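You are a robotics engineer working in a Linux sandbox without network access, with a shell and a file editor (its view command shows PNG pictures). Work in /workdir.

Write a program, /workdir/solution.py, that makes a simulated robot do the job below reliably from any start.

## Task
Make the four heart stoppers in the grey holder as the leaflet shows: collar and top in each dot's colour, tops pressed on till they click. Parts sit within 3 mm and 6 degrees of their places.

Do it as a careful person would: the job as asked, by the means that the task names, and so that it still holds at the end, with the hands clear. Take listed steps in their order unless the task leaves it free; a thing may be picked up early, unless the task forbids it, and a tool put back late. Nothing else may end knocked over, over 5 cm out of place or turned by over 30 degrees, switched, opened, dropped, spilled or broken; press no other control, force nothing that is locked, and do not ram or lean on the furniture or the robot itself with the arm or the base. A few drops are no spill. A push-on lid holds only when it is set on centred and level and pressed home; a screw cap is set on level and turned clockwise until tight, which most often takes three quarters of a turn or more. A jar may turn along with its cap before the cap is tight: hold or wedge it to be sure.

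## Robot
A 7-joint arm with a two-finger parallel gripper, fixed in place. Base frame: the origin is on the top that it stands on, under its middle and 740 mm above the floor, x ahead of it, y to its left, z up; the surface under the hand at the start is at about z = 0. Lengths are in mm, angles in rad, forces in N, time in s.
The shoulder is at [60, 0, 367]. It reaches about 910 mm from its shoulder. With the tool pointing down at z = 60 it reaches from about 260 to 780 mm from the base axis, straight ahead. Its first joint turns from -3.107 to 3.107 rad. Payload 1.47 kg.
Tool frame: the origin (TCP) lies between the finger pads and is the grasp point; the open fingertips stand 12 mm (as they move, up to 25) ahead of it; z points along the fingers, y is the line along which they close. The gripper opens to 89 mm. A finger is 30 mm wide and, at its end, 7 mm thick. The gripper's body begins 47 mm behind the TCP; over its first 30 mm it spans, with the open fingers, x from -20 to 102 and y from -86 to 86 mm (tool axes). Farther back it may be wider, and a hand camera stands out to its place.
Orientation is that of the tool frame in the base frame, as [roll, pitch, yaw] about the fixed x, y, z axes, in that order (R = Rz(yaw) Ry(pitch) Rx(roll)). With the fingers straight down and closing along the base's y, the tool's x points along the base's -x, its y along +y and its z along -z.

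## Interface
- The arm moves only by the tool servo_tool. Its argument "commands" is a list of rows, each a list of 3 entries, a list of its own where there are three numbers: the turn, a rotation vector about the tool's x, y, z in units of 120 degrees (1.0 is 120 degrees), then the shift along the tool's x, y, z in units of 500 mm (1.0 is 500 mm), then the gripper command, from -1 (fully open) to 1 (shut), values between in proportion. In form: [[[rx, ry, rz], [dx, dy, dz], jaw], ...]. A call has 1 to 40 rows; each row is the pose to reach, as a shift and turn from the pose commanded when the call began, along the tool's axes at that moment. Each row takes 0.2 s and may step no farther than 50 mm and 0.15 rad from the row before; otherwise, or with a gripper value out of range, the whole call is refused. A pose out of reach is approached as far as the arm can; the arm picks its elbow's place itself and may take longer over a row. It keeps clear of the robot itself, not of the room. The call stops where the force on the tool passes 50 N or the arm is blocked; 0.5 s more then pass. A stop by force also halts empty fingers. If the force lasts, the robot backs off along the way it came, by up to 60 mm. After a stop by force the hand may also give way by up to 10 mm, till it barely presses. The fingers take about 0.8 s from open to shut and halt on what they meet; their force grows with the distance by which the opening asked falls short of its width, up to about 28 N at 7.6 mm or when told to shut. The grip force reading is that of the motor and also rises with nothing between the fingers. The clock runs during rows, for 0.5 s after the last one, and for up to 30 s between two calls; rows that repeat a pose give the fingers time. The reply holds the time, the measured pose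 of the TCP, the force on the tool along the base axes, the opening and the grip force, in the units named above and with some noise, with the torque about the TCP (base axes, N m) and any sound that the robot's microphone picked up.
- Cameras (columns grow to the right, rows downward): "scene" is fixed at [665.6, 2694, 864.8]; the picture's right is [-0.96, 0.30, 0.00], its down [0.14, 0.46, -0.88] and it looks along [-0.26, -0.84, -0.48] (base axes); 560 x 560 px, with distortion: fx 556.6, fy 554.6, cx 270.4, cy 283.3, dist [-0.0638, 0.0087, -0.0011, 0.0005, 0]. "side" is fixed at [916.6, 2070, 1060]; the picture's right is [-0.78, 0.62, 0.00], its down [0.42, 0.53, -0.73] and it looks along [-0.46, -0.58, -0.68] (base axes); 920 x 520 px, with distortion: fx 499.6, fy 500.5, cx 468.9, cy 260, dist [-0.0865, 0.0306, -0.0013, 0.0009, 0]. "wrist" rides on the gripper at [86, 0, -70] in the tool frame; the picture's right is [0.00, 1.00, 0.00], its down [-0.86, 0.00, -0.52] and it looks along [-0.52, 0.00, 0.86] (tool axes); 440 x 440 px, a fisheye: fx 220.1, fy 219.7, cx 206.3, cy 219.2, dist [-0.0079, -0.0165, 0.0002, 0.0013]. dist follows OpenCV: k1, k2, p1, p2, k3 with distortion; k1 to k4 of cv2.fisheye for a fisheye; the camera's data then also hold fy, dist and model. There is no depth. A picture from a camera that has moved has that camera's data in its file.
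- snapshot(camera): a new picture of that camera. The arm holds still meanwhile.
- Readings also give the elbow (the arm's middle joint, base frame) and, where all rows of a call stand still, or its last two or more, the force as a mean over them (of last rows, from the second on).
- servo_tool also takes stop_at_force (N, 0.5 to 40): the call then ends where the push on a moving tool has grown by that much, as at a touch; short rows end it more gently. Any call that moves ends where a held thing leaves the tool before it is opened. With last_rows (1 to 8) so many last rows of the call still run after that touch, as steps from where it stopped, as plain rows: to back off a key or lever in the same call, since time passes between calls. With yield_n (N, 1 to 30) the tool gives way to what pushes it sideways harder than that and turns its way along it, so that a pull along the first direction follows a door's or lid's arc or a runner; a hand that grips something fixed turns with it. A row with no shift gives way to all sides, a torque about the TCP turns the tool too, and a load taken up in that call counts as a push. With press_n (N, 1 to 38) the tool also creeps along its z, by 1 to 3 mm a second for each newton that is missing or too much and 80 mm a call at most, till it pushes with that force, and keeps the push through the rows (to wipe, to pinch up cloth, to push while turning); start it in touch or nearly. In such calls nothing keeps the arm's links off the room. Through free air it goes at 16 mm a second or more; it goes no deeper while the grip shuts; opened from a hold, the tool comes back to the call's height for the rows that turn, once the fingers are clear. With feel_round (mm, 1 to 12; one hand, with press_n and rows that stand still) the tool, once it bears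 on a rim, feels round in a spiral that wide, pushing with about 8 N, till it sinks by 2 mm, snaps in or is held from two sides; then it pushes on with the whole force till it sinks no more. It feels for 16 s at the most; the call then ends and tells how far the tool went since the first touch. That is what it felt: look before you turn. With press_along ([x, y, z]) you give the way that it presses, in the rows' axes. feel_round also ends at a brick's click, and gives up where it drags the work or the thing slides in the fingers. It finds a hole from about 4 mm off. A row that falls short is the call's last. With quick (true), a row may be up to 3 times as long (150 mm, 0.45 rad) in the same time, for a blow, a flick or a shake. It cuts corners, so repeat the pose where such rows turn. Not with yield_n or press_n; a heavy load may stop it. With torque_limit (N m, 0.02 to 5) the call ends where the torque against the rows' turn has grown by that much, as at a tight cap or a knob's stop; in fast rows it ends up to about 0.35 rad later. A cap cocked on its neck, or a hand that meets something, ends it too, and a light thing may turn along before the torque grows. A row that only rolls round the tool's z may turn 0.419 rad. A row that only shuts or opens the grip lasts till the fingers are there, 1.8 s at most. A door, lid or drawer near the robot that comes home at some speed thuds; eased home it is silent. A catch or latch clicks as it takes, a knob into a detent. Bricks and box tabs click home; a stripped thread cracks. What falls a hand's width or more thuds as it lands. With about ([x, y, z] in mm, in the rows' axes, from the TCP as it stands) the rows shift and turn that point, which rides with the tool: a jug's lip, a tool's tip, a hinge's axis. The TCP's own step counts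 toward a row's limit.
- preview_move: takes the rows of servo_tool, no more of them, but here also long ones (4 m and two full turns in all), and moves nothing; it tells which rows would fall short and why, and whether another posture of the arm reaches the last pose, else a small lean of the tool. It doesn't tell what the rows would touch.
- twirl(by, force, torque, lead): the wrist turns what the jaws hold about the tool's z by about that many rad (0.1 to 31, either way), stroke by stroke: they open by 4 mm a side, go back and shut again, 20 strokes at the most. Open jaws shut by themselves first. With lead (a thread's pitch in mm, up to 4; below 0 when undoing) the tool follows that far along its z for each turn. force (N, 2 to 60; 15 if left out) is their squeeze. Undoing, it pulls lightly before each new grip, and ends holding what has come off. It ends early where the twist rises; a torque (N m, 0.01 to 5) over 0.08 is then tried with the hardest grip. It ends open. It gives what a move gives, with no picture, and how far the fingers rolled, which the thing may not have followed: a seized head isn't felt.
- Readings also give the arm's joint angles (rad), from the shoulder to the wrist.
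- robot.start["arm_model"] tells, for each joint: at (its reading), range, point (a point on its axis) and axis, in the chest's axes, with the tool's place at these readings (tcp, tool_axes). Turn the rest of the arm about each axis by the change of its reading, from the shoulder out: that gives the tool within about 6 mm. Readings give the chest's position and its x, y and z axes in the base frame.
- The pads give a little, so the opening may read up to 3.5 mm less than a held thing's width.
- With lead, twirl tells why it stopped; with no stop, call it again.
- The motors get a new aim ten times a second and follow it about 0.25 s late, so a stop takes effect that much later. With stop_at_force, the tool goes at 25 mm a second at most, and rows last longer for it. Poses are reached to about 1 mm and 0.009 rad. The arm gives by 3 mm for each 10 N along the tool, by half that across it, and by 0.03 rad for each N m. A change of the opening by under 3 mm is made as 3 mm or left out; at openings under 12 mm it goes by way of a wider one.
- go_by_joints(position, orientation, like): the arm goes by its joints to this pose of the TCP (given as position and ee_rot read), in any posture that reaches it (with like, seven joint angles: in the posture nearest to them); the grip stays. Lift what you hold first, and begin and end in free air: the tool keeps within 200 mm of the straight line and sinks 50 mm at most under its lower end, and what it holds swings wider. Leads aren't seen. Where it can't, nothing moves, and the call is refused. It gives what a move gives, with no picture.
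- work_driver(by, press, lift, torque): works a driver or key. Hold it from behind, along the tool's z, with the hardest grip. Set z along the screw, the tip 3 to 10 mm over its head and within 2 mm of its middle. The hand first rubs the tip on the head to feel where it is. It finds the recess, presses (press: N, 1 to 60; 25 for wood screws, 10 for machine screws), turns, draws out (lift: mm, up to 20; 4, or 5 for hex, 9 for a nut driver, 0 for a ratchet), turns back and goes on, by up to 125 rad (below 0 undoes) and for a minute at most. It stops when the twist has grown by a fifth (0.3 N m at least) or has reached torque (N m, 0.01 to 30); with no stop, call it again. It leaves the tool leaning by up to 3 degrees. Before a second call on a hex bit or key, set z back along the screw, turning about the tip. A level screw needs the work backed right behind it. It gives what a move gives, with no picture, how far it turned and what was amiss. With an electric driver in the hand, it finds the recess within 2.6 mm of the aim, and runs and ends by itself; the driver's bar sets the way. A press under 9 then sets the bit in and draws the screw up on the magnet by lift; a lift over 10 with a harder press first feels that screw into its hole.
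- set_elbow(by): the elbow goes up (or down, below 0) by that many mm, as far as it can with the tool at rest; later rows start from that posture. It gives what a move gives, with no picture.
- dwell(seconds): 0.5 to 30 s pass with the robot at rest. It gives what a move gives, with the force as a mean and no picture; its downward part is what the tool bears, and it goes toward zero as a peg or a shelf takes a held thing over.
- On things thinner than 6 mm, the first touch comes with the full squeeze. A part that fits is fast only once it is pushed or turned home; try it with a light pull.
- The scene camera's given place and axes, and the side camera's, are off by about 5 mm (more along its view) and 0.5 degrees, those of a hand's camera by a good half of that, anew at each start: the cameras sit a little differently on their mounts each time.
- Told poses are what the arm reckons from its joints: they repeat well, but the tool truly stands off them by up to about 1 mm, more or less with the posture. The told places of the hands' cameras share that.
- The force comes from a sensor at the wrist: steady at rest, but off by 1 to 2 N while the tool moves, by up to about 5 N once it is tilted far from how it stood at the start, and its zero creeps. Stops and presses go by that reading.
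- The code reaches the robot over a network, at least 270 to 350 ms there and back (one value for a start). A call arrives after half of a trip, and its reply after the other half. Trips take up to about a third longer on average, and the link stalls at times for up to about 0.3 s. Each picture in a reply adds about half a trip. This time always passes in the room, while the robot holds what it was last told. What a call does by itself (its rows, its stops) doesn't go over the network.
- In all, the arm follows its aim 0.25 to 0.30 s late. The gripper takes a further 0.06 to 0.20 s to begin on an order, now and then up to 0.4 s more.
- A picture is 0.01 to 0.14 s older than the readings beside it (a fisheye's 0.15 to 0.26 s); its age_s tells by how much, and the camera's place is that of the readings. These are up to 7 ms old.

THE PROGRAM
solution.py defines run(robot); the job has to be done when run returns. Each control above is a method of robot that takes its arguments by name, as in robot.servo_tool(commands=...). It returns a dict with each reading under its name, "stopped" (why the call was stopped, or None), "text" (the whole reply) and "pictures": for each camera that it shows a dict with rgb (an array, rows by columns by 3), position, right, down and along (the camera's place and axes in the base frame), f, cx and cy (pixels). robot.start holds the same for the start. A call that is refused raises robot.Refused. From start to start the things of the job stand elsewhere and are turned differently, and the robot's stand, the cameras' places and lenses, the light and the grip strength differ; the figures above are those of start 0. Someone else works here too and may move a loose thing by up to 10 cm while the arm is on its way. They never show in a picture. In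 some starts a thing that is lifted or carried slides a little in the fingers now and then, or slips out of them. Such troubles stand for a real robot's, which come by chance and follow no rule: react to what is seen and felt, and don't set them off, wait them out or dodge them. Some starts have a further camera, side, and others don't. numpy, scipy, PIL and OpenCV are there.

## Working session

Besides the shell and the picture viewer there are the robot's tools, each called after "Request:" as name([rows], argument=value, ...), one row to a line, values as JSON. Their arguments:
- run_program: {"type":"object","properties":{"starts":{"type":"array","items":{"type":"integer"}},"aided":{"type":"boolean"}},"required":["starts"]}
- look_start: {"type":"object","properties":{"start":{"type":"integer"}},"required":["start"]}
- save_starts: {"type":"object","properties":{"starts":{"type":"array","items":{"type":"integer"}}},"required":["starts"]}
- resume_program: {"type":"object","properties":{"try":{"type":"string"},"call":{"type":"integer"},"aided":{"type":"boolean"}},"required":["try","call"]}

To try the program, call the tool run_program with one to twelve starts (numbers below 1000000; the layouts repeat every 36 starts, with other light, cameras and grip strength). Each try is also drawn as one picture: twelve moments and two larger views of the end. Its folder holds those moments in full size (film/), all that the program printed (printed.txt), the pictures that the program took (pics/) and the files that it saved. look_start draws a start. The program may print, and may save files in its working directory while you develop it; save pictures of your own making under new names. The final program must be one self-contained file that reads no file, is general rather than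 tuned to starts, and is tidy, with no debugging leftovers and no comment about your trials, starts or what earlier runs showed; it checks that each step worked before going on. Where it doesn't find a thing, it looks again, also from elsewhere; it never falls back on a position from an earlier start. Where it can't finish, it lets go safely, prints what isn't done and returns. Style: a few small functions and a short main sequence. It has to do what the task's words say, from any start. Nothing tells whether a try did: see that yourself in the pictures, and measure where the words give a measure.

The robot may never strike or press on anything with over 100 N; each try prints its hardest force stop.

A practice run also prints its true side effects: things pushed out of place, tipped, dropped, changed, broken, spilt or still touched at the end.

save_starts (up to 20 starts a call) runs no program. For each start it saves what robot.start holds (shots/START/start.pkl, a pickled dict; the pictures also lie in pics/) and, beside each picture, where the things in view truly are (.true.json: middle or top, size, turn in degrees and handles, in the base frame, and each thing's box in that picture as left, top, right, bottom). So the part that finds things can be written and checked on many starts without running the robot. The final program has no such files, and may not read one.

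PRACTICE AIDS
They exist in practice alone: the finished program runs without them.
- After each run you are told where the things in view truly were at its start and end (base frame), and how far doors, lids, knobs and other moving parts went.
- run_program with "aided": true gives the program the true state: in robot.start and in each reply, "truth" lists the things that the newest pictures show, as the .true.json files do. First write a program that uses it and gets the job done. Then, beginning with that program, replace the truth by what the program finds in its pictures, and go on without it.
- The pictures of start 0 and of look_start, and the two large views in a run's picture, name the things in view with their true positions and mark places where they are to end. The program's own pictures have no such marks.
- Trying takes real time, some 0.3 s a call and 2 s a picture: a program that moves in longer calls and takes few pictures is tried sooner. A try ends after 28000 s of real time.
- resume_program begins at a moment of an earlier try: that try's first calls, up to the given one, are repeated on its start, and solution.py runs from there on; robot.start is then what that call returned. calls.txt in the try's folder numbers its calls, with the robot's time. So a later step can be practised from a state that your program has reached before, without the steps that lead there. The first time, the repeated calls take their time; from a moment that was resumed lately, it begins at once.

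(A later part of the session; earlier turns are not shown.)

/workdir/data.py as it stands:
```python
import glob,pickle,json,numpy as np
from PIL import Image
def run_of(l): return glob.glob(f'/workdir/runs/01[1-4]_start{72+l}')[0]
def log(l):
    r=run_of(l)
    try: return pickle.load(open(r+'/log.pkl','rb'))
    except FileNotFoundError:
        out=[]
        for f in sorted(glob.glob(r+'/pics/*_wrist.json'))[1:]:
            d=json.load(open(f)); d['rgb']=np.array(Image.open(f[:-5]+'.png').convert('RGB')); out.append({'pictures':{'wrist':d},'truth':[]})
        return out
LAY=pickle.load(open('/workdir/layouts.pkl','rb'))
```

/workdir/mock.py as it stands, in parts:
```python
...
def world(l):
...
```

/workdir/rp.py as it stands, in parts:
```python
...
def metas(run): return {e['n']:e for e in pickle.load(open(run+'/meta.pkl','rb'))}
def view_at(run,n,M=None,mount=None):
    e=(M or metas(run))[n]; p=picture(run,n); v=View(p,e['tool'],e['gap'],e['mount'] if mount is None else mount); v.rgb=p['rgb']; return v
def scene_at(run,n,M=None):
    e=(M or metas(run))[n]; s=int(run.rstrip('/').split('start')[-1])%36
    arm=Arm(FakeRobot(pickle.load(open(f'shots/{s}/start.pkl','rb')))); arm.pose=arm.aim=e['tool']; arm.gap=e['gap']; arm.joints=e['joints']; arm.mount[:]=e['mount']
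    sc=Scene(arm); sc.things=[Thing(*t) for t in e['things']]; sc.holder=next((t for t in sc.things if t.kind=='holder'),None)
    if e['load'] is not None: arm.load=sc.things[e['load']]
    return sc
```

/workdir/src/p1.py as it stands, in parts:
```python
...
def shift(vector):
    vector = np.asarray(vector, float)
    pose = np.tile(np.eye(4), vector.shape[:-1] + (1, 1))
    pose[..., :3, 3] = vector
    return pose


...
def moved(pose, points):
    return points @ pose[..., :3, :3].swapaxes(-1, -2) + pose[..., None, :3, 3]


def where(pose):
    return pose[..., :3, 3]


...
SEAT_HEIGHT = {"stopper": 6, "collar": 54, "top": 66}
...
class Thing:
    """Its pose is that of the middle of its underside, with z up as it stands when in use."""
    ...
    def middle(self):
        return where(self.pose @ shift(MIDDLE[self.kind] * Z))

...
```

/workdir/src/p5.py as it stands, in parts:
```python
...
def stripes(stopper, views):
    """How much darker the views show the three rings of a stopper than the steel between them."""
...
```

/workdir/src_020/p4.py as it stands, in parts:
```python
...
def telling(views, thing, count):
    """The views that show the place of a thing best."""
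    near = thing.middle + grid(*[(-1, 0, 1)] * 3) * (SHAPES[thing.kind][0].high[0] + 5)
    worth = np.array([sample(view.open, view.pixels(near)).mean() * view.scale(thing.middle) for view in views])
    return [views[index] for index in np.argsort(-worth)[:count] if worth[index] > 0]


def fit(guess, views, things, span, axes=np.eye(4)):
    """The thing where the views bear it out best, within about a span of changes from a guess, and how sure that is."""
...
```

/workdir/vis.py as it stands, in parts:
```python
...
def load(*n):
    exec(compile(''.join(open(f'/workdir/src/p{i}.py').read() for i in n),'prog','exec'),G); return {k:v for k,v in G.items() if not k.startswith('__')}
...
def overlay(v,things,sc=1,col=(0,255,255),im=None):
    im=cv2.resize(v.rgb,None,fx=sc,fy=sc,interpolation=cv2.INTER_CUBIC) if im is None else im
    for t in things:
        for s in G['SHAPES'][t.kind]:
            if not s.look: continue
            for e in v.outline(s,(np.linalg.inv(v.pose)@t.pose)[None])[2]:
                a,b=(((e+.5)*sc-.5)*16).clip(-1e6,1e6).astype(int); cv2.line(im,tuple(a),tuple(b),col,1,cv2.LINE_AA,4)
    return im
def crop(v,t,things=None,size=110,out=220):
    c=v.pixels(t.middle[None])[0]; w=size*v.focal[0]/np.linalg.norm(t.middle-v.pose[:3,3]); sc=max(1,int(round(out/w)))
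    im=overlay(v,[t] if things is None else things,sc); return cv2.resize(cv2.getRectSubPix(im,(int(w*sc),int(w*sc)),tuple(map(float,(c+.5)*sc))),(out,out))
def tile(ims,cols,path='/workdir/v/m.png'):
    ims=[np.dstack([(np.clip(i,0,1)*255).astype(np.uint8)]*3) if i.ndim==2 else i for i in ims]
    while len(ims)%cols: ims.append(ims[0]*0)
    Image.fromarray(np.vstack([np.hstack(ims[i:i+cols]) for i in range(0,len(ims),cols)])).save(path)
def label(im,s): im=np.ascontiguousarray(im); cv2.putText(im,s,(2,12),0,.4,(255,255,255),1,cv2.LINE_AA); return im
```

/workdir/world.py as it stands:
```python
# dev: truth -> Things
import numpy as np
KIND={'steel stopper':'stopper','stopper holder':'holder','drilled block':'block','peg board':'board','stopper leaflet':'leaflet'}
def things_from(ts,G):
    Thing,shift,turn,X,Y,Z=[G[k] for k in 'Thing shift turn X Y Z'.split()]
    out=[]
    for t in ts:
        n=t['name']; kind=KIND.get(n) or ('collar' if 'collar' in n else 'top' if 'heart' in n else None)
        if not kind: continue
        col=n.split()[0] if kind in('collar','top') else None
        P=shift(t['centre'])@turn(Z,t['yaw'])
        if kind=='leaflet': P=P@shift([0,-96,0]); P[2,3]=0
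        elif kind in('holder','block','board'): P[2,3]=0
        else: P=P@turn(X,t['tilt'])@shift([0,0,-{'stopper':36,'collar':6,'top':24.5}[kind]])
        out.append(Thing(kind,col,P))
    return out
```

Request:
run_program(starts=[15,16,1,6,13,31], aided=true)

```text
start 15: the program ran to its end; ended at 1037 s after 436 calls; force stops 0; side effects: none; picture: runs/023_start15/film.png
truly, at the start (base frame, mm): stopper holder middle [302.0, 338.0, 20.0], turned -92.0 degrees; steel stopper middle [530.0, 605.0, 36.0], turned -170.0 degrees; red collar middle [201.0, 452.0, 6.0], turned 137.0 degrees; steel stopper middle [384.0, 459.0, 36.0], turned -138.0 degrees; yellow collar middle [300.0, 540.0, 6.0], turned -123.0 degrees; steel stopper middle [367.0, 691.0, 36.0], turned -128.0 degrees; teal collar middle [275.0, 594.0, 6.0], turned 172.0 degrees; steel stopper middle [152.0, 527.0, 36.0], turned 110.0 degrees; purple collar middle [99.0, 471.0, 6.0], turned -117.0 degrees; red heart top middle [411.0, 236.0, 10.0], turned -147.0 degrees; yellow heart top middle [450.0, 91.0, 10.0], turned -107.0 degrees; teal heart top middle [224.0, 137.0, 26.0], turned -52.0 degrees; purple heart top middle [222.0, 367.0, 10.0], turned -172.0 degrees; stopper leaflet middle [582.0, 350.0, 133.0], turned -90.0 degrees; peg board middle [212.0, 101.0, 14.0], turned -110.0 degrees
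truly, at the end (base frame, mm): stopper holder middle [302.0, 338.0, 20.0], turned -92.0 degrees; steel stopper middle [305.0, 244.0, 42.0], turned 67.0 degrees; red collar middle [313.0, 430.0, 60.0], turned 120.0 degrees; steel stopper middle [307.0, 306.0, 42.0], turned -109.0 degrees; yellow collar middle [310.0, 367.0, 60.0], turned -155.0 degrees; steel stopper middle [310.0, 368.0, 42.0], turned 124.0 degrees; teal collar middle [307.0, 306.0, 60.0], turned 140.0 degrees; steel stopper middle [312.0, 430.0, 42.0], turned 93.0 degrees; purple collar middle [305.0, 244.0, 60.0], turned 166.0 degrees; red heart top middle [312.0, 430.0, 91.0], turned -93.0 degrees; yellow heart top middle [310.0, 368.0, 91.0], turned -92.0 degrees; teal heart top middle [307.0, 306.0, 91.0], turned -92.0 degrees; purple heart top middle [305.0, 244.0, 91.0], turned -92.0 degrees; peg board middle [212.0, 101.0, 14.0], turned -110.0 degrees; stopper leaflet middle [582.0, 350.0, 133.0], turned -90.0 degrees
Setback: the red top left the fingers
All four heart stoppers are made.
real 760 wait 413 cpu 175 pics 130 clock 1036.5 MB 345 leaflet still

start 16: the program ran to its end; ended at 1163 s after 513 calls; force stops 0; side effects: none; picture: runs/023_start16/film.png
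truly, at the start (base frame, mm): stopper holder middle [304.0, 316.0, 20.0], turned -89.0 degrees; steel stopper middle [336.0, 665.0, 36.0], turned -47.0 degrees; red collar middle [202.0, 316.0, 6.0], turned -26.0 degrees; steel stopper middle [299.0, 495.0, 36.0], turned -126.0 degrees; yellow collar middle [436.0, 410.0, 6.0], turned 121.0 degrees; steel stopper middle [185.0, 537.0, 36.0], turned -135.0 degrees; teal collar middle [494.0, 610.0, 6.0], turned -54.0 degrees; steel stopper middle [398.0, 166.0, 36.0], turned 48.0 degrees; purple collar middle [256.0, 575.0, 6.0], turned 175.0 degrees; red heart top middle [275.0, 8.0, 23.0], turned 118.0 degrees; yellow heart top middle [184.0, 305.0, 19.0], turned -67.0 degrees; teal heart top middle [344.0, -5.0, 10.0], turned 60.0 degrees; purple heart top middle [323.0, 77.0, 16.0], turned -136.0 degrees; drilled block middle [393.0, 515.0, 19.0], turned -90.0 degrees; stopper leaflet middle [586.0, 319.0, 133.0], turned -90.0 degrees; peg board middle [219.0, 73.0, 14.0], turned -111.0 degrees
truly, at the end (base frame, mm): stopper holder middle [305.0, 316.0, 20.0], turned -89.0 degrees; steel stopper middle [313.0, 223.0, 42.0], turned 44.0 degrees; red collar middle [307.0, 409.0, 60.0], turned -39.0 degrees; steel stopper middle [311.0, 286.0, 42.0], turned -109.0 degrees; yellow collar middle [309.0, 347.0, 60.0], turned 108.0 degrees; steel stopper middle [307.0, 408.0, 42.0], turned -163.0 degrees; teal collar middle [310.0, 286.0, 60.0], turned 53.0 degrees; steel stopper middle [309.0, 347.0, 42.0], turned 65.0 degrees; purple collar middle [313.0, 224.0, 60.0], turned 148.0 degrees; red heart top middle [307.0, 409.0, 91.0], turned -88.0 degrees; yellow heart top middle [309.0, 347.0, 91.0], turned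 -88.0 degrees; teal heart top middle [311.0, 286.0, 91.0], turned -89.0 degrees; purple heart top middle [313.0, 223.0, 91.0], turned -88.0 degrees; peg board middle [219.0, 73.0, 14.0], turned -111.0 degrees; stopper leaflet middle [586.0, 319.0, 133.0], turned -90.0 degrees; drilled block middle [393.0, 515.0, 19.0], turned -90.0 degrees
Setback: the yellow top is no longer where it was
Setback: the purple top does not go on
All four heart stoppers are made.
real 847 wait 492 cpu 182 pics 141 clock 1162.5 MB 329 leaflet still

start 1: the program ran to its end; ended at 2169 s after 781 calls; force stops 0; side effects: none; picture: runs/023_start1/film.png
truly, at the start (base frame, mm): stopper holder middle [159.0, 384.0, 20.0], turned -91.0 degrees; steel stopper middle [412.0, 668.0, 36.0], turned -169.0 degrees; red collar middle [-46.0, 510.0, 6.0], turned -72.0 degrees; steel stopper middle [259.0, 499.0, 36.0], turned 112.0 degrees; yellow collar middle [259.0, 774.0, 6.0], turned -90.0 degrees; steel stopper middle [81.0, 537.0, 36.0], turned 37.0 degrees; teal collar middle [292.0, 350.0, 6.0], turned -128.0 degrees; steel stopper middle [87.0, 422.0, 36.0], turned -77.0 degrees; purple collar middle [122.0, 654.0, 6.0], turned 12.0 degrees; red heart top middle [215.0, 184.0, 26.0], turned 37.0 degrees; yellow heart top middle [31.0, 394.0, 10.0], turned -123.0 degrees; teal heart top middle [301.0, 145.0, 10.0], turned -43.0 degrees; purple heart top middle [260.0, 245.0, 16.0], turned 11.0 degrees; stopper leaflet middle [432.0, 400.0, 133.0], turned -90.0 degrees; peg board middle [176.0, 167.0, 14.0], turned -91.0 degrees
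truly, at the end (base frame, mm): stopper holder middle [159.0, 384.0, 20.0], turned -91.0 degrees; steel stopper middle [412.0, 668.0, 36.0], turned -169.0 degrees; red collar middle [-46.0, 510.0, 6.0], turned -72.0 degrees; steel stopper middle [166.0, 414.0, 42.0], turned 140.0 degrees; yellow collar middle [259.0, 774.0, 6.0], turned -90.0 degrees; steel stopper middle [166.0, 476.0, 42.0], turned 36.0 degrees; teal collar middle [292.0, 350.0, 6.0], turned -128.0 degrees; steel stopper middle [165.0, 352.0, 42.0], turned -95.0 degrees; purple collar middle [122.0, 654.0, 6.0], turned 12.0 degrees; red heart top middle [53.0, 578.0, 25.0], turned -92.0 degrees; yellow heart top middle [-172.0, 289.0, 25.0], turned -60.0 degrees; teal heart top middle [-43.0, 320.0, 25.0], turned -29.0 degrees; purple heart top middle [-173.0, 419.0, 25.0], turned -60.0 degrees; peg board middle [176.0, 167.0, 14.0], turned -91.0 degrees
Setback: the purple top left the fingers
Setback: none of the parts needed next can be found and gripped
Setback: none of the parts needed next can be found and gripped
Setback: none of the parts needed next can be found and gripped
Setback: none of the parts needed next can be found and gripped
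Setback: none of the parts needed next can be found and gripped
Setback: none of the parts needed next can be found and gripped
Setback: none of the parts needed next can be found and gripped
Setback: none of the parts needed next can be found and gripped
Setback: none of the parts needed next can be found and gripped
Setback: none of the parts needed next can be found and gripped
Setback: none of the parts needed next can be found and gripped
Setback: none of the parts needed next can be found and gripped
Setback: none of the parts needed next can be found and gripped
Setback: none of the parts needed next can be found and gripped
Setback: none of the parts needed next can be found and gripped
Setback: none of the parts needed next can be found and gripped
Setback: none of the parts needed next can be found and gripped
Setback: none of the parts needed next can be found and gripped
Setback: none of the parts needed next can be found and gripped
Setback: none of the parts needed next can be found and gripped
Not done: stopper at hole 4, collar at hole 1, collar at hole 2, collar at hole 3, collar at hole 4, top at hole 1, top at hole 2, top at hole 3, top at hole 4
real 2227 wait 751 cpu 1259 pics 299 clock 2168.4 MB 459 leaflet still

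start 6: the program ran to its end; ended at 1084 s after 474 calls; force stops 0; side effects: none; picture: runs/023_start6/film.png
truly, at the start (base frame, mm): stopper holder middle [418.0, 14.0, 20.0], turned 30.0 degrees; steel stopper middle [512.0, 206.0, 36.0], turned -34.0 degrees; red collar middle [268.0, 102.0, 6.0], turned -153.0 degrees; steel stopper middle [656.0, 194.0, 36.0], turned -179.0 degrees; yellow collar middle [386.0, 292.0, 6.0], turned 107.0 degrees; steel stopper middle [558.0, 339.0, 36.0], turned 161.0 degrees; teal collar middle [365.0, 181.0, 6.0], turned 110.0 degrees; steel stopper middle [276.0, 225.0, 36.0], turned -141.0 degrees; purple collar middle [472.0, 292.0, 6.0], turned 56.0 degrees; red heart top middle [286.0, -151.0, 20.0], turned 45.0 degrees; yellow heart top middle [287.0, 129.0, 15.0], turned -86.0 degrees; teal heart top middle [163.0, -90.0, 41.0], turned -123.0 degrees; purple heart top middle [182.0, -234.0, 10.0], turned -50.0 degrees; stopper leaflet middle [599.0, -138.0, 133.0], turned -132.0 degrees; drilled block middle [607.0, 122.0, 19.0], turned -135.0 degrees; peg board middle [223.0, -97.0, 14.0], turned -138.0 degrees
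truly, at the end (base frame, mm): stopper holder middle [418.0, 14.0, 20.0], turned 30.0 degrees; steel stopper middle [495.0, 65.0, 42.0], turned -35.0 degrees; red collar middle [335.0, -28.0, 60.0], turned 162.0 degrees; steel stopper middle [335.0, -28.0, 42.0], turned 121.0 degrees; yellow collar middle [389.0, 3.0, 60.0], turned 62.0 degrees; steel stopper middle [442.0, 34.0, 42.0], turned 117.0 degrees; teal collar middle [442.0, 34.0, 60.0], turned 74.0 degrees; steel stopper middle [389.0, 2.0, 42.0], turned 171.0 degrees; purple collar middle [494.0, 65.0, 60.0], turned 27.0 degrees; red heart top middle [335.0, -28.0, 91.0], turned 31.0 degrees; yellow heart top middle [389.0, 2.0, 91.0], turned -149.0 degrees; teal heart top middle [442.0, 34.0, 91.0], turned -150.0 degrees; purple heart top middle [495.0, 65.0, 91.0], turned 31.0 degrees; stopper leaflet middle [599.0, -138.0, 133.0], turned -132.0 degrees; peg board middle [223.0, -97.0, 14.0], turned -138.0 degrees; drilled block middle [607.0, 122.0, 19.0], turned -135.0 degrees
Setback: the teal collar could not be gripped
Setback: the teal top could not be gripped
All four heart stoppers are made.
real 807 wait 435 cpu 183 pics 144 clock 1084.3 MB 460 leaflet still

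start 13: the program ran to its end; ended at 1063 s after 443 calls; force stops 0; side effects: none; picture: runs/023_start13/film.png
truly, at the start (base frame, mm): stopper holder middle [181.0, 369.0, 20.0], turned -93.0 degrees; steel stopper middle [324.0, 491.0, 13.0], turned 8.0 degrees; red collar middle [219.0, 576.0, 6.0], turned 148.0 degrees; steel stopper middle [296.0, 664.0, 36.0], turned 5.0 degrees; yellow collar middle [79.0, 484.0, 6.0], turned 11.0 degrees; steel stopper middle [331.0, 728.0, 36.0], turned 122.0 degrees; teal collar middle [93.0, 330.0, 6.0], turned 115.0 degrees; steel stopper middle [407.0, 589.0, 36.0], turned -91.0 degrees; purple collar middle [35.0, 603.0, 6.0], turned -111.0 degrees; red heart top middle [343.0, 169.0, 10.0], turned -7.0 degrees; yellow heart top middle [285.0, 417.0, 10.0], turned -8.0 degrees; teal heart top middle [355.0, 76.0, 10.0], turned -74.0 degrees; purple heart top middle [355.0, 422.0, 10.0], turned -82.0 degrees; stopper leaflet middle [482.0, 350.0, 133.0], turned -90.0 degrees; peg board middle [218.0, 115.0, 14.0], turned -90.0 degrees; drilled block middle [313.0, 576.0, 19.0], turned -87.0 degrees
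truly, at the end (base frame, mm): stopper holder middle [181.0, 369.0, 20.0], turned -93.0 degrees; steel stopper middle [183.0, 275.0, 42.0], turned 10.0 degrees; red collar middle [192.0, 461.0, 60.0], turned 145.0 degrees; steel stopper middle [192.0, 461.0, 42.0], turned -12.0 degrees; yellow collar middle [189.0, 399.0, 60.0], turned -18.0 degrees; steel stopper middle [185.0, 337.0, 42.0], turned -28.0 degrees; teal collar middle [184.0, 337.0, 60.0], turned 37.0 degrees; steel stopper middle [189.0, 399.0, 42.0], turned -123.0 degrees; purple collar middle [183.0, 275.0, 60.0], turned -68.0 degrees; red heart top middle [192.0, 461.0, 91.0], turned -92.0 degrees; yellow heart top middle [189.0, 399.0, 91.0], turned -92.0 degrees; teal heart top middle [185.0, 337.0, 91.0], turned -93.0 degrees; purple heart top middle [183.0, 275.0, 91.0], turned 87.0 degrees; stopper leaflet middle [482.0, 350.0, 133.0], turned -90.0 degrees; peg board middle [218.0, 115.0, 14.0], turned -90.0 degrees; drilled block middle [313.0, 576.0, 19.0], turned -87.0 degrees
Setback: the yellow collar left the fingers
All four heart stoppers are made.
real 789 wait 423 cpu 179 pics 124 clock 1063.0 MB 445 leaflet still

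start 31: the program ran to its end; ended at 3277 s after 1361 calls; force stops 0; side effects: relief block tipped; relief block was pushed out of place; relief block was pushed out of place; picture: runs/023_start31/film.png
truly, at the start (base frame, mm): stopper holder middle [429.0, 149.0, 20.0], turned 13.0 degrees; steel stopper middle [217.0, 444.0, 36.0], turned -148.0 degrees; red collar middle [471.0, 250.0, 6.0], turned 32.0 degrees; steel stopper middle [370.0, 268.0, 36.0], turned 21.0 degrees; yellow collar middle [542.0, 287.0, 6.0], turned 178.0 degrees; steel stopper middle [198.0, 294.0, 36.0], turned 41.0 degrees; teal collar middle [308.0, 590.0, 6.0], turned -174.0 degrees; steel stopper middle [672.0, 234.0, 36.0], turned -131.0 degrees; purple collar middle [442.0, 429.0, 6.0], turned -139.0 degrees; red heart top middle [559.0, 381.0, 10.0], turned 179.0 degrees; yellow heart top middle [756.0, 431.0, 10.0], turned 75.0 degrees; teal heart top middle [627.0, 313.0, 10.0], turned 64.0 degrees; purple heart top middle [841.0, 237.0, 26.0], turned 147.0 degrees; drilled block middle [335.0, 393.0, 19.0], turned 0.0 degrees; tall poured block middle [25.0, 227.0, 21.0], turned 100.0 degrees; medium poured block middle [28.0, 324.0, 16.0], turned -20.0 degrees
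truly, at the end (base frame, mm): stopper holder middle [429.0, 149.0, 20.0], turned 13.0 degrees; steel stopper middle [336.0, 136.0, 42.0], turned 164.0 degrees; red collar middle [471.0, 250.0, 6.0], turned 32.0 degrees; steel stopper middle [458.0, 163.0, 42.0], turned 2.0 degrees; yellow collar middle [542.0, 287.0, 6.0], turned 178.0 degrees; steel stopper middle [517.0, 175.0, 42.0], turned 8.0 degrees; teal collar middle [308.0, 590.0, 6.0], turned -174.0 degrees; steel stopper middle [397.0, 149.0, 42.0], turned -149.0 degrees; purple collar middle [442.0, 429.0, 6.0], turned -139.0 degrees; red heart top middle [559.0, 381.0, 10.0], turned 179.0 degrees; yellow heart top middle [628.0, 160.0, 10.0], turned -179.0 degrees; teal heart top middle [565.0, -32.0, 25.0], turned -179.0 degrees; purple heart top middle [660.0, -32.0, 25.0], turned -178.0 degrees; medium poured block middle [406.0, -5.0, 16.0], turned -168.0 degrees
Setback: the red top is no longer where it was
Setback: the red top could not be gripped
Setback: the red top is no longer where it was
Setback: the red top could not be gripped
Setback: the red top could not be gripped
Setback: the red top is no longer where it was
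Setback: the red top is no longer where it was
Setback: the red top is no longer where it was
Setback: the red top is no longer where it was
Setback: the red top could not be gripped
Setback: the red top could not be gripped
Setback: the red top is no longer where it was
Setback: the red top could not be gripped
Setback: the red top could not be gripped
Setback: the red top could not be gripped
Setback: the red top could not be gripped
Setback: the red top could not be gripped
Setback: the red top could not be gripped
Setback: the red top is no longer where it was
Setback: the red top could not be gripped
Setback: the red top is no longer where it was
Not done: collar at hole 1, collar at hole 2, collar at hole 3, collar at hole 4, top at hole 1, top at hole 2, top at hole 3, top at hole 4
real 2604 wait 1174 cpu 1207 pics 525 clock 3276.8 MB 401 leaflet still
```

```bash
cd /workdir && grep -v "refit\|sits\|as was asked" runs/023_start1/log.txt | cut -c1-220 | head -60; echo; grep -v "sits\|as was asked" runs/023_start31/log.txt | cut -c1-240 | grep -n "red\|SETBACK" | head -40
```

```text
[4s p0] SURVEY stopper
[28s p10]   find holder None ['[158.4 379.   20. ] l0 0.63']
[28s p10]   find leaflet None ['[334.8 395.7   0. ] l0 0.26']
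[68s p17]   find block None ['[242.7 615.3  19. ] l0 0.83']
[68s p17]   find board None ['[178.3 166.7  14. ] l0 0.68']
[68s p17]   find collar red ['[-46.6 509.8   6. ] l0 1.07']
[68s p17]   find collar yellow ['[257.7 774.6   6. ] l0 1.06']
[68s p17]   find collar teal ['[292.3 350.3   6. ] l0 1.20']
[68s p17]   find collar purple ['[120.5 654.7   6. ] l0 1.01']
[68s p17]   find top red ['[215.2 183.6  26.4] l91 0.84']
[68s p17]   find top yellow ['[ 30.9 393.6  10.6] l93 0.99']
[68s p17]   find top teal ['[301.8 146.3  10.1] l94 0.95']
[68s p17]   find top purple ['[259.5 245.9  16.7] l78 0.91']
[68s p17]   find stopper None ['[ 80.3 537.1  36. ] l0 0.89', '[258.6 499.3  36. ] l0 0.72', '[ 86.5 422.   36. ] l0 0.64', '[501.5 585.6  36. ] l0 0.57']
[68s p17] survey done: spots 151 clutter [[-264, 896], [164, -588], [568, -588], [64, -760]] mount [ 2.5 -1.8 -3.3] ('red', 'yellow', 'teal', 'purple')
[68s p17] PICK stopper [ 80.3 537.1  41. ] cost 1.6 width 26/44 tilt 0 [ 1.5  0.5  0.   2.  -0.   0.7  1.8]
[117s p19]   gap 26.0
[119s p19] PUT IN 0 [165.4 476.6   8. ] tool tilt 0
[119s p20]   load stopper [165.9 476.6 139.6] lean 0 sure 0.89/751 ERR [-0.1  0.6  0.6] tilt 0 dyaw -36 by [-0.  -0.  -0.3]
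[121s p21]   load stopper [165.6 476.4 112.3] lean 0 sure 0.89/751 ERR [-0.4  0.4  0.3] tilt 0 dyaw -36 by [-0.  -0.  -0.5]
[134s p21]   threaded 0.2 [0.4 0.2]
[139s p22] PICK stopper [258.6 499.3  41. ] cost 1.7 width 26/44 tilt 0 [ 1.2  0.5  0.   2.  -0.   0.7  1.7]
[159s p24]   gap 26.0
[160s p24] PUT IN 1 [165.1 414.4   8. ] tool tilt 0
[160s p25]   load stopper [165.  413.9 138.9] lean 0 sure 0.72/845 ERR [-1.  -0.1 -0.1] tilt 0 dyaw 68 by [-0.   0.   0.1]
[164s p26]   load stopper [164.4 414.5 112.2] lean 0 sure 0.72/845 ERR [-0.6  0.5  0.2] tilt 0 dyaw 69 by [ 0. -0.  0.]
[176s p26]   threaded 0.1 [-0.   0.3]
[181s p27] PICK stopper [ 86.5 422.   41. ] cost 2.4 width 26/44 tilt 0 [ 1.4  0.1  0.1  2.4 -0.   0.6  1.5]
[201s p29]   gap 25.7
[202s p29] PUT IN 2 [164.6 352.6   8. ] tool tilt 0
[202s p30]   load stopper [164.9 352.1 139.1] lean 0 sure 0.64/914 ERR [-0.1  0.1  0.1] tilt 1 dyaw 77 by [-0.   0.   0.2]
[205s p31]   load stopper [164.1 352.7 111.7] lean 0 sure 0.64/914 ERR [-0.9 -0.3 -0.3] tilt 1 dyaw 77 by [-0.   0.   0.4]
[217s p31]   threaded -0.1 [0.4 0.1]
[230s p34]   find top red ['[214.6 183.9  26.1] l92 0.78']
[230s p34]   study red top [214.6 183.9  26.1] lean 92 sure 0.84/757 ERR [-0.4 -0.1  0.1] tilt 93 dyaw 0
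[230s p34] PICK red top [214.6 183.9  26.1] cost 4.8 width 48/66 tilt 52 [ 0.1  0.1 -0.1  2.7  0.8  1.1  0.3]
[257s p36]   gap 47.6
[264s p36] SET DOWN [ 52. 576.   0.] lean 0 tool tilt 40
[273s p37]     servo_tool call 112 [74.9, 576.4, 44.0] F [0.8, -0.3, 1.0] gap 47.6 stopped in row 17: t []
[290s p40]   find top purple ['[259.4 245.3  16. ] l76 0.76']
[290s p40]   study purple top [259.7 245.2  16.1] lean 76 sure 0.91/790 ERR [-0.3  0.2  0.1] tilt 78 dyaw -2
[290s p40] PICK purple top [259.7 245.2  16.1] cost 8.1 width 48/58 tilt 27 [ 0.7  0.3 -0.1  2.3  0.3  1.   1.8]
[311s p42]     servo_tool call 129 [290.4, 241.9, 92.6] F [0.5, 0.2, 0.0] gap 27.5 stopped in row 7: the held thing left the tool; the commanded pose is  []
[311s p42] SETBACK the purple top left the fingers
[315s p42] SURVEY stopper
[329s p47]   find holder None ['[158.8 383.4  20. ] l0 0.56']
[329s p47]   find leaflet None ['[338.1 399.3   0. ] l0 0.26']
[364s p54]   find block None ['[242.7 615.4  19. ] l0 0.85']
[364s p54]   find board None ['[177.6 167.3  14. ] l0 0.75']
[364s p54]   find collar red ['[-46.5 509.5   6. ] l0 1.11']
[364s p54]   find collar yellow ['[257.9 774.9   6. ] l0 1.07']
[364s p54]   find collar teal ['[292.5 350.4   6. ] l0 1.21']
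[364s p54]   find collar purple ['[120.6 654.    6. ] l0 1.10']
[364s p54]   find top red ['[ 52.8 578.   24.5] l0 0.97']
[364s p54]   find top yellow ['[ 30.5 393.7   9.7] l92 1.02']
[364s p54]   find top teal ['[301.9 145.9   9.3] l94 0.93']
[364s p54]   find top purple ['[269.6 229.5  10.3] l93 0.86']
[364s p54]   find stopper None ['[508.7 593.3  36. ] l0 0.56']
[364s p54] survey done: spots 142 clutter [[-264, 896]] mount [ 2.5 -1.8 -3.3] ('red', 'yellow', 'teal', 'purple')
[404s p56]   find top purple ['[269.  229.1  10.5] l94 0.83']

7:[74s p21]   find collar red ['[471.  250.9   6. ] l0 1.13']
11:[74s p21]   find top red ['[-67.6 334.1  20.3] l44 0.66']
16:[74s p21] survey done: spots 123 clutter [[-120, 672], [12, 216], [-300, -640], [-300, -312], [-300, -452], [-180, -328], [772, -144], [916, -148]] mount [0.9 0.6 4.6] ('red', 'yellow', 'teal', 'purple')
41:[197s p32]   refit red collar [470.6 250.4   6. ] lean 0 sure 0.39/19 ERR [-0.4  0.4  0. ] tilt 0 dyaw -32 by [-0.4 -0.6  0. ]
73:[343s p49]   find top red ['[-68.6 335.9  20.4] l65 0.53']
74:[343s p49]   study red top [-68.6 336.5  20.8] lean 66 sure 0.66/517 ERR [-627.6  -44.5   10.8] tilt 93 dyaw -25
75:[343s p49] PICK red top [-68.6 336.5  20.8] cost 9.4 width 48/66 tilt 17 [ 1.1  0.2  0.6  2.5  0.3  0.6 -2.8]
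76:[359s p50]   refit red top [-69.  336.9  20.8] lean 66 sure 0.43/287 ERR [-628.   -44.1   10.8] tilt 93 dyaw -16 by [-0.4  0.4  0. ]
77:[363s p51]   refit red top [-69.3 337.9  20.8] lean 66 sure 0.40/347 ERR [-628.3  -43.1   10.8] tilt 93 dyaw -12 by [-0.3  1.   0. ]
82:[392s p53]   refit red top [456.9   5.5  24.5] lean 0 sure 0.22/243 ERR [-102.1 -375.5   14.5] tilt 93 dyaw 25 by [-11.3   5.5  -0. ]
83:[392s p53] SETBACK the red top is no longer where it was
90:[464s p72]   find collar red ['[470.9 251.1   6. ] l0 1.14']
94:[464s p72]   find top red ['[444.3  24.9  17.7] l71 0.64']
98:[464s p72] survey done: spots 84 clutter [[-36, 424], [4, 216], [28, 328], [-208, 676], [-80, 236], [-260, -116], [-244, -188], [-80, -324]] mount [0.9 0.6 4.6] ('red', 'yellow', 'teal', 'purple')
99:[506s p74]   find top red ['[444.9  26.9  22. ] l72 0.55']
100:[506s p74]   study red top [444.   27.2  21.5] lean 76 sure 0.64/965 ERR [-115.  -353.8   11.5] tilt 93 dyaw 10
101:[506s p74] PICK red top [444.   27.2  21.5] cost 3.3 width 48/66 tilt 46 [-0.4  0.4 -0.1  2.2  0.8  1.1  0.3]
102:[519s p75]   refit red top [443.2  28.1  21.5] lean 76 sure 0.60/259 ERR [-115.8 -352.9   11.5] tilt 93 dyaw 9 by [-0.8  0.9  0. ]
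103:[523s p76]   refit red top [447.7  32.3  21.5] lean 76 sure 0.61/305 ERR [-111.3 -348.7   11.5] tilt 93 dyaw -11 by [4.6 4.2 0. ]
104:[536s p76] SETBACK the red top could not be gripped
111:[606s p95]   find collar red ['[470.9 251.    6. ] l0 1.13']
115:[606s p95]   find top red ['[447.8  23.   16.2] l71 0.65']
119:[606s p95] survey done: spots 85 clutter [[-36, 420], [4, 216], [28, 328], [-208, 676], [-80, 236], [-256, -116], [-76, -328], [16, -276]] mount [0.9 0.6 4.6] ('red', 'yellow', 'teal', 'purple')
120:[646s p97]   find top red ['[447.6  26.4  21.7] l71 0.56']
121:[646s p97]   study red top [447.5  26.6  21. ] lean 72 sure 0.65/945 ERR [-111.5 -354.4   11. ] tilt 93 dyaw 7
122:[646s p97] PICK red top [447.5  26.6  21. ] cost 3.6 width 48/66 tilt 33 [-0.3  0.2 -0.   2.4  0.7  0.9 -2.6]
123:[663s p98]   refit red top [444.2  22.4  21. ] lean 72 sure 0.44/274 ERR [-114.8 -358.6   11. ] tilt 93 dyaw 24 by [-3.3 -4.2  0. ]
124:[667s p99]   refit red top [445.4  22.3  21. ] lean 72 sure 0.42/334 ERR [-113.6 -358.7   11. ] tilt 93 dyaw 18 by [ 1.2 -0.1  0. ]
127:[699s p101]   refit red top [177.6 394.9  24.5] lean 0 sure 0.35/381 ERR [-381.4   13.9   14.5] tilt 93 dyaw -3 by [-2.4 10.7  0. ]
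128:[699s p101] SETBACK the red top is no longer where it was
135:[768s p120]   find collar red ['[471.1 250.9   6. ] l0 1.14']
139:[768s p120]   find top red ['[ 21.1 328.7  23.3] l82 0.60']
143:[768s p120] survey done: spots 75 clutter [[-40, 424], [-120, 672], [12, 216], [-80, 236], [-172, -480], [-132, -264], [192, 388], [-172, -352]] mount [0.9 0.6 4.6] ('red', 'yellow', 'teal', 'purple')
144:[806s p122]   find top red ['[ 22.8 329.4  23.7] l73 0.54']
145:[806s p122]   study red top [ 23.1 329.9  23.8] lean 72 sure 0.60/639 ERR [-535.9  -51.1   13.8] tilt 93 dyaw 62
146:[806s p122] PICK red top [ 23.1 329.9  23.8] cost 5.3 width 48/66 tilt 33 [ 1.4 -0.2 -0.   2.9  1.4  0.5  0.5]
147:[816s p123]   refit red top [ 22.3 327.4  23.8] lean 72 sure 0.44/253 ERR [-536.7  -53.6   13.8] tilt 93 dyaw 46 by [-0.8 -2.5  0. ]
148:[820s p124]   refit red top [ 24.  334.4  23.8] lean 72 sure 0.44/299 ERR [-535.   -46.6   13.8] tilt 93 dyaw 37 by [1.7 7.  0. ]
149:[826s p124] SETBACK the red top could not be gripped
156:[900s p143]   find collar red ['[470.9 251.    6. ] l0 1.14']
```

```bash
cd /workdir && export OMP_NUM_THREADS=1 OPENBLAS_NUM_THREADS=1 && cat > t40.py <<'E'
import sys
sys.argv=['x']
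exec(open('mock.py').read())
for l in range(36):
    th,H=world(l); F=[t for t in th if t.kind=='leaflet'][0]; I=inv(F.pose)
    r={k:moved(I,np.array([t.middle for t in th if t.kind==k])) for k in('stopper','collar','top')}
    po=[moved(I,np.array([o['centre']]))[0][:2].round().astype(int).tolist() for o in LAY[l] if 'poured' in o['name']]
    print(l,'H',moved(I,H.middle[None])[0][:2].round(),{k:(int(v[:,0].min()),int(v[:,0].max()),int(v[:,1].min()),int(v[:,1].max())) for k,v in r.items()},'maxd',int(max(norm(t.middle-H.middle) for t in th if t.kind in SEAT_HEIGHT)),po)
E
python t40.py; grep -h "study" runs/02[03]*/log.txt | grep -v "ERR \[ *-\?[0-9][0-9][0-9]" | sed 's/.*study//' | awk '{for(i=1;i<=NF;i++) if($i=="sure") print $1,$(i+1)}' | sort -k2 | head -12
```

```text
0 H [ 106. -176.] {'stopper': (-115, 202, -291, -40), 'collar': (-140, 34, -339, -42), 'top': (150, 476, -133, -51)} maxd 373 []
1 H [  16. -177.] {'stopper': (-267, -22, -255, 76), 'collar': (-373, 50, -382, -44), 'top': (5, 255, -305, -35)} maxd 402 [[810, -86], [-522, -162], [-525, -258]]
2 H [   6. -202.] {'stopper': (-347, -26, -357, 1), 'collar': (-411, 53, -364, -63), 'top': (178, 356, -192, -41)} maxd 418 [[798, -178], [-536, -260], [-533, -164]]
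3 H [ -47. -158.] {'stopper': (-350, 83, -331, -68), 'collar': (-324, 70, -365, -242), 'top': (194, 418, -203, -60)} maxd 465 [[802, -116], [-529, -170], [-531, -267]]
4 H [  -0. -178.] {'stopper': (-317, -197, -329, 26), 'collar': (-84, 29, -338, -68), 'top': (-51, 295, -353, -37)} maxd 352 [[810, -86], [-525, -259], [-522, -162]]
5 H [-37. -86.] {'stopper': (-324, -16, -334, 4), 'collar': (-367, 2, -312, -123), 'top': (22, 330, -244, -67)} maxd 372 [[790, -177], [-543, -262], [-543, -165]]
6 H [   8. -140.] {'stopper': (-327, -53, -386, -83), 'collar': (-234, 43, -350, -286), 'top': (10, 350, -314, -127)} maxd 354 [[819, -254], [-509, -125], [-517, -221]]
7 H [  -5. -204.] {'stopper': (-363, 194, -115, -66), 'collar': (-309, 40, -362, -51), 'top': (-90, 359, -319, -52)} maxd 374 [[810, -131], [-525, -258], [-521, -162]]
8 H [ -53. -217.] {'stopper': (-371, -175, -330, -51), 'collar': (-316, 38, -318, -73), 'top': (-144, 281, -296, -72)} maxd 359 [[-548, -269], [-545, -172]]
9 H [  -3. -176.] {'stopper': (-343, -104, -461, -88), 'collar': (-311, -15, -354, -25), 'top': (89, 331, -189, -35)} maxd 361 [[-522, -162], [-525, -258]]
10 H [   7. -171.] {'stopper': (-252, -89, -396, -102), 'collar': (-348, -71, -235, -50), 'top': (-75, 322, -300, -22)} maxd 357 [[821, -141], [-510, -271], [-511, -174]]
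11 H [ -12. -188.] {'stopper': (-376, 161, -307, -65), 'collar': (-339, -14, -344, -64), 'top': (-60, 318, -352, -106)} maxd 364 [[797, -79], [-538, -252], [-535, -155]]
12 H [  10. -196.] {'stopper': (-279, -76, -369, -180), 'collar': (-224, 25, -401, -91), 'top': (90, 370, -197, -40)} maxd 369 [[820, -69], [-511, -265], [-510, -168]]
13 H [ -19. -205.] {'stopper': (-378, -136, -89, 21), 'collar': (-253, 19, -350, -166), 'top': (-72, 274, -100, -30)} maxd 389 [[810, -86], [-522, -162], [-525, -258]]
14 H [ -22. -170.] {'stopper': (-357, 2, -331, -55), 'collar': (-218, -16, -408, -267), 'top': (-1, 260, -354, -41)} maxd 335 [[810, -86], [-522, -162], [-525, -259]]
15 H [  12. -184.] {'stopper': (-341, -109, -333, 44), 'collar': (-244, -102, -386, -185), 'top': (-17, 259, -264, -36)} maxd 359 [[810, -131], [-525, -258], [-522, -162]]
16 H [   3. -186.] {'stopper': (-346, 152, -304, -92), 'collar': (-291, 2, -288, 4), 'top': (13, 323, -306, -146)} maxd 351 [[829, -135], [-506, -263], [-503, -166]]
17 H [  71. -127.] {'stopper': (-246, 95, -367, -99), 'collar': (-347, 54, -415, -128), 'top': (47, 410, -261, 0)} maxd 419 [[857, -120], [-471, -272], [-474, -176]]
18 H [  16. -156.] {'stopper': (-333, 32, -308, -33), 'collar': (-312, 12, -261, 60), 'top': (-21, 341, -351, -40)} maxd 394 [[810, -175], [-522, -161], [-525, -258]]
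19 H [ -16. -160.] {'stopper': (-267, -28, -348, -252), 'collar': (-313, -66, -399, -67), 'top': (-50, 328, -313, -151)} maxd 349 [[804, -96]]
20 H [ -15. -171.] {'stopper': (-302, -43, -398, -5), 'collar': (-314, 76, -328, -83), 'top': (47, 283, -321, -40)} maxd 338 [[810, -176]]
21 H [   1. -178.] {'stopper': (-394, -164, -293, 64), 'collar': (-292, -10, -314, -64), 'top': (-65, 319, -309, -48)} maxd 404 [[791, -99], [-547, -248], [-542, -152]]
22 H [ -18. -142.] {'stopper': (-327, -69, -328, -50), 'collar': (-313, -148, -343, -190), 'top': (-25, 320, -233, -57)} maxd 339 [[810, -131], [-525, -258], [-522, -162]]
23 H [  -5. -202.] {'stopper': (-321, -34, -400, -46), 'collar': (-305, -106, -383, -143), 'top': (93, 313, -217, -64)} maxd 353 [[-522, -162], [-525, -259]]
24 H [  49. -197.] {'stopper': (-300, 95, -380, -96), 'collar': (-317, -38, -261, -27), 'top': (-16, 358, -234, -52)} maxd 403 [[840, -132], [-492, -163], [-495, -260]]
25 H [ -29. -197.] {'stopper': (-335, -41, -229, 3), 'collar': (-207, 43, -307, -84), 'top': (-11, 352, -186, -42)} maxd 381 [[794, -223], [-540, -260], [-537, -164]]
26 H [  -9. -262.] {'stopper': (-309, -95, -330, -19), 'collar': (-275, 79, -268, -123), 'top': (95, 218, -265, -83)} maxd 386 [[-530, -124], [-538, -219]]
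27 H [  16. -151.] {'stopper': (-236, -48, -426, -95), 'collar': (-298, -100, -298, -123), 'top': (29, 372, -325, -39)} maxd 365 [[828, -72], [-504, -268], [-502, -171]]
28 H [ -65. -292.] {'stopper': (-258, 12, -400, -70), 'collar': (-356, 120, -305, -61), 'top': (61, 350, -208, -40)} maxd 461 [[795, -133], [-540, -260], [-537, -164]]
29 H [ -87. -233.] {'stopper': (-272, 12, -432, -211), 'collar': (-253, 45, -451, -139), 'top': (124, 345, -162, -67)} maxd 447 [[810, -86], [-522, -162], [-525, -259]]
30 H [  46. -288.] {'stopper': (-242, 118, -371, -7), 'collar': (-243, 141, -367, -58), 'top': (-48, 410, -241, -39)} maxd 441 [[873, -79], [-462, -252], [-459, -155]]
31 H [-118. -340.] {'stopper': (-349, 125, -255, -45), 'collar': (-239, -5, -239, 101), 'top': (12, 294, -252, -58)} maxd 457 [[-522, -262], [-519, -165]]
32 H [  -4. -179.] {'stopper': (-286, 4, -326, -84), 'collar': (-255, 107, -347, -79), 'top': (-102, 358, -167, -49)} maxd 362 [[818, -126], [-517, -253], [-513, -157]]
33 H [  -8. -166.] {'stopper': (-107, 140, -417, -43), 'collar': (-346, -73, -311, -4), 'top': (171, 380, -118, -44)} maxd 391 [[810, -221], [-521, -162], [-525, -259]]
34 H [  12. -210.] {'stopper': (-200, -113, -347, -196), 'collar': (-367, 70, -239, 22), 'top': (93, 344, -122, -54)} maxd 405 [[799, -32], [-525, -275], [-527, -178]]
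35 H [  -1. -180.] {'stopper': (-349, -30, -319, -54), 'collar': (-304, 85, -351, -66), 'top': (112, 332, -277, -40)} maxd 358 [[810, -131], [-525, -258], [-521, -162]]
red 0.62/687
purple 0.64/572
teal 0.67/607
red 0.71/724
red 0.71/724
purple 0.73/624
teal 0.75/756
teal 0.76/571
purple 0.77/640
purple 0.77/644
red 0.78/601
teal 0.79/578
```

```bash
cd /workdir && export OMP_NUM_THREADS=1 OPENBLAS_NUM_THREADS=1 && cat > t44.py <<'E'
from rp import *
from vis import overlay,tile,crop,label
run='runs/023_start1'; M=metas(run)
sc=scene_at(run,18,M); ims=[]
true=Thing('stopper',None,shift([412,668,0])); false=Thing('stopper',None,shift([501.5,585.6,0]))
V=[view_at(run,n,M,M[18]['mount']) for n in range(1,18)]
for t in (true,false):
    for v in (telling(V,t,5)+V*5)[:5]: ims.append(label(crop(v,t,size=200,out=250),str(V.index(v)+1)))
    f=fit(t,telling(V,t,5),[x for x in sc.things if x.kind!='stopper'],(12,12,0,0,0,0)); print(f.middle,f.sureness,f.shown,stripes(f,telling(V,f,5)))
tile(ims,5)
E
python t44.py
```

```text
[410.67 668.54  41.  ] 0.4419200008473775 344.36747315016504 0.015161584131419659
[501.46 585.55  41.  ] 0.5665037121901576 143.93774383598458 0.0
```

View /workdir/v/m.png

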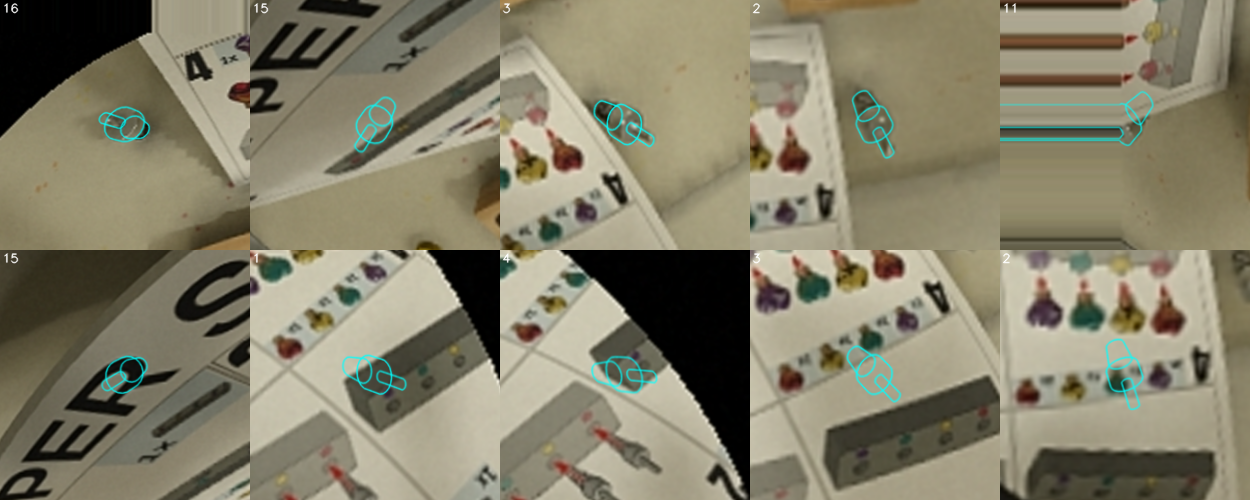

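```bash
cd /workdir && export OMP_NUM_THREADS=1 OPENBLAS_NUM_THREADS=1 && cat > t44.py <<'E'
from rp import *
from vis import overlay,tile,crop,label
run='runs/023_start1'; M=metas(run)
sc=scene_at(run,18,M); ims=[]
true=Thing('stopper',None,shift([412,668,0])); false=Thing('stopper',None,shift([501.5,585.6,0]))
for n in (15,16,17):
    v=view_at(run,n,M,M[18]['mount']); p=moved(inv(v.pose),false.middle[None])[0]; print(where(v.pose),np.arctan2(norm(p[:2]),p[2]),v.warp.coeffs)
    ims.append(overlay(v,[true,false]+[t for t in sc.things if t.kind=='leaflet']))
tile(ims,3)
import glob,json
D=np.array([json.load(open(f))['dist'] for f in glob.glob('shots/*/pics/000_wrist.json')]); print(D.min(0)*100,D.max(0)*100)
E
python t44.py
```

```text
[471.58 442.01 320.88] 0.5609846524326539 [ 0.    0.   -0.02 -0.01  1.  ]
[295.73 555.48 320.78] 1.1630393120348497 [ 0.    0.   -0.02 -0.01  1.  ]
[ 91.37 603.64 321.09] 1.5137623504459559 [ 0.    0.   -0.02 -0.01  1.  ]
[-0.79 -1.65  0.02  0.13] [-0.79 -1.65  0.02  0.13]
```

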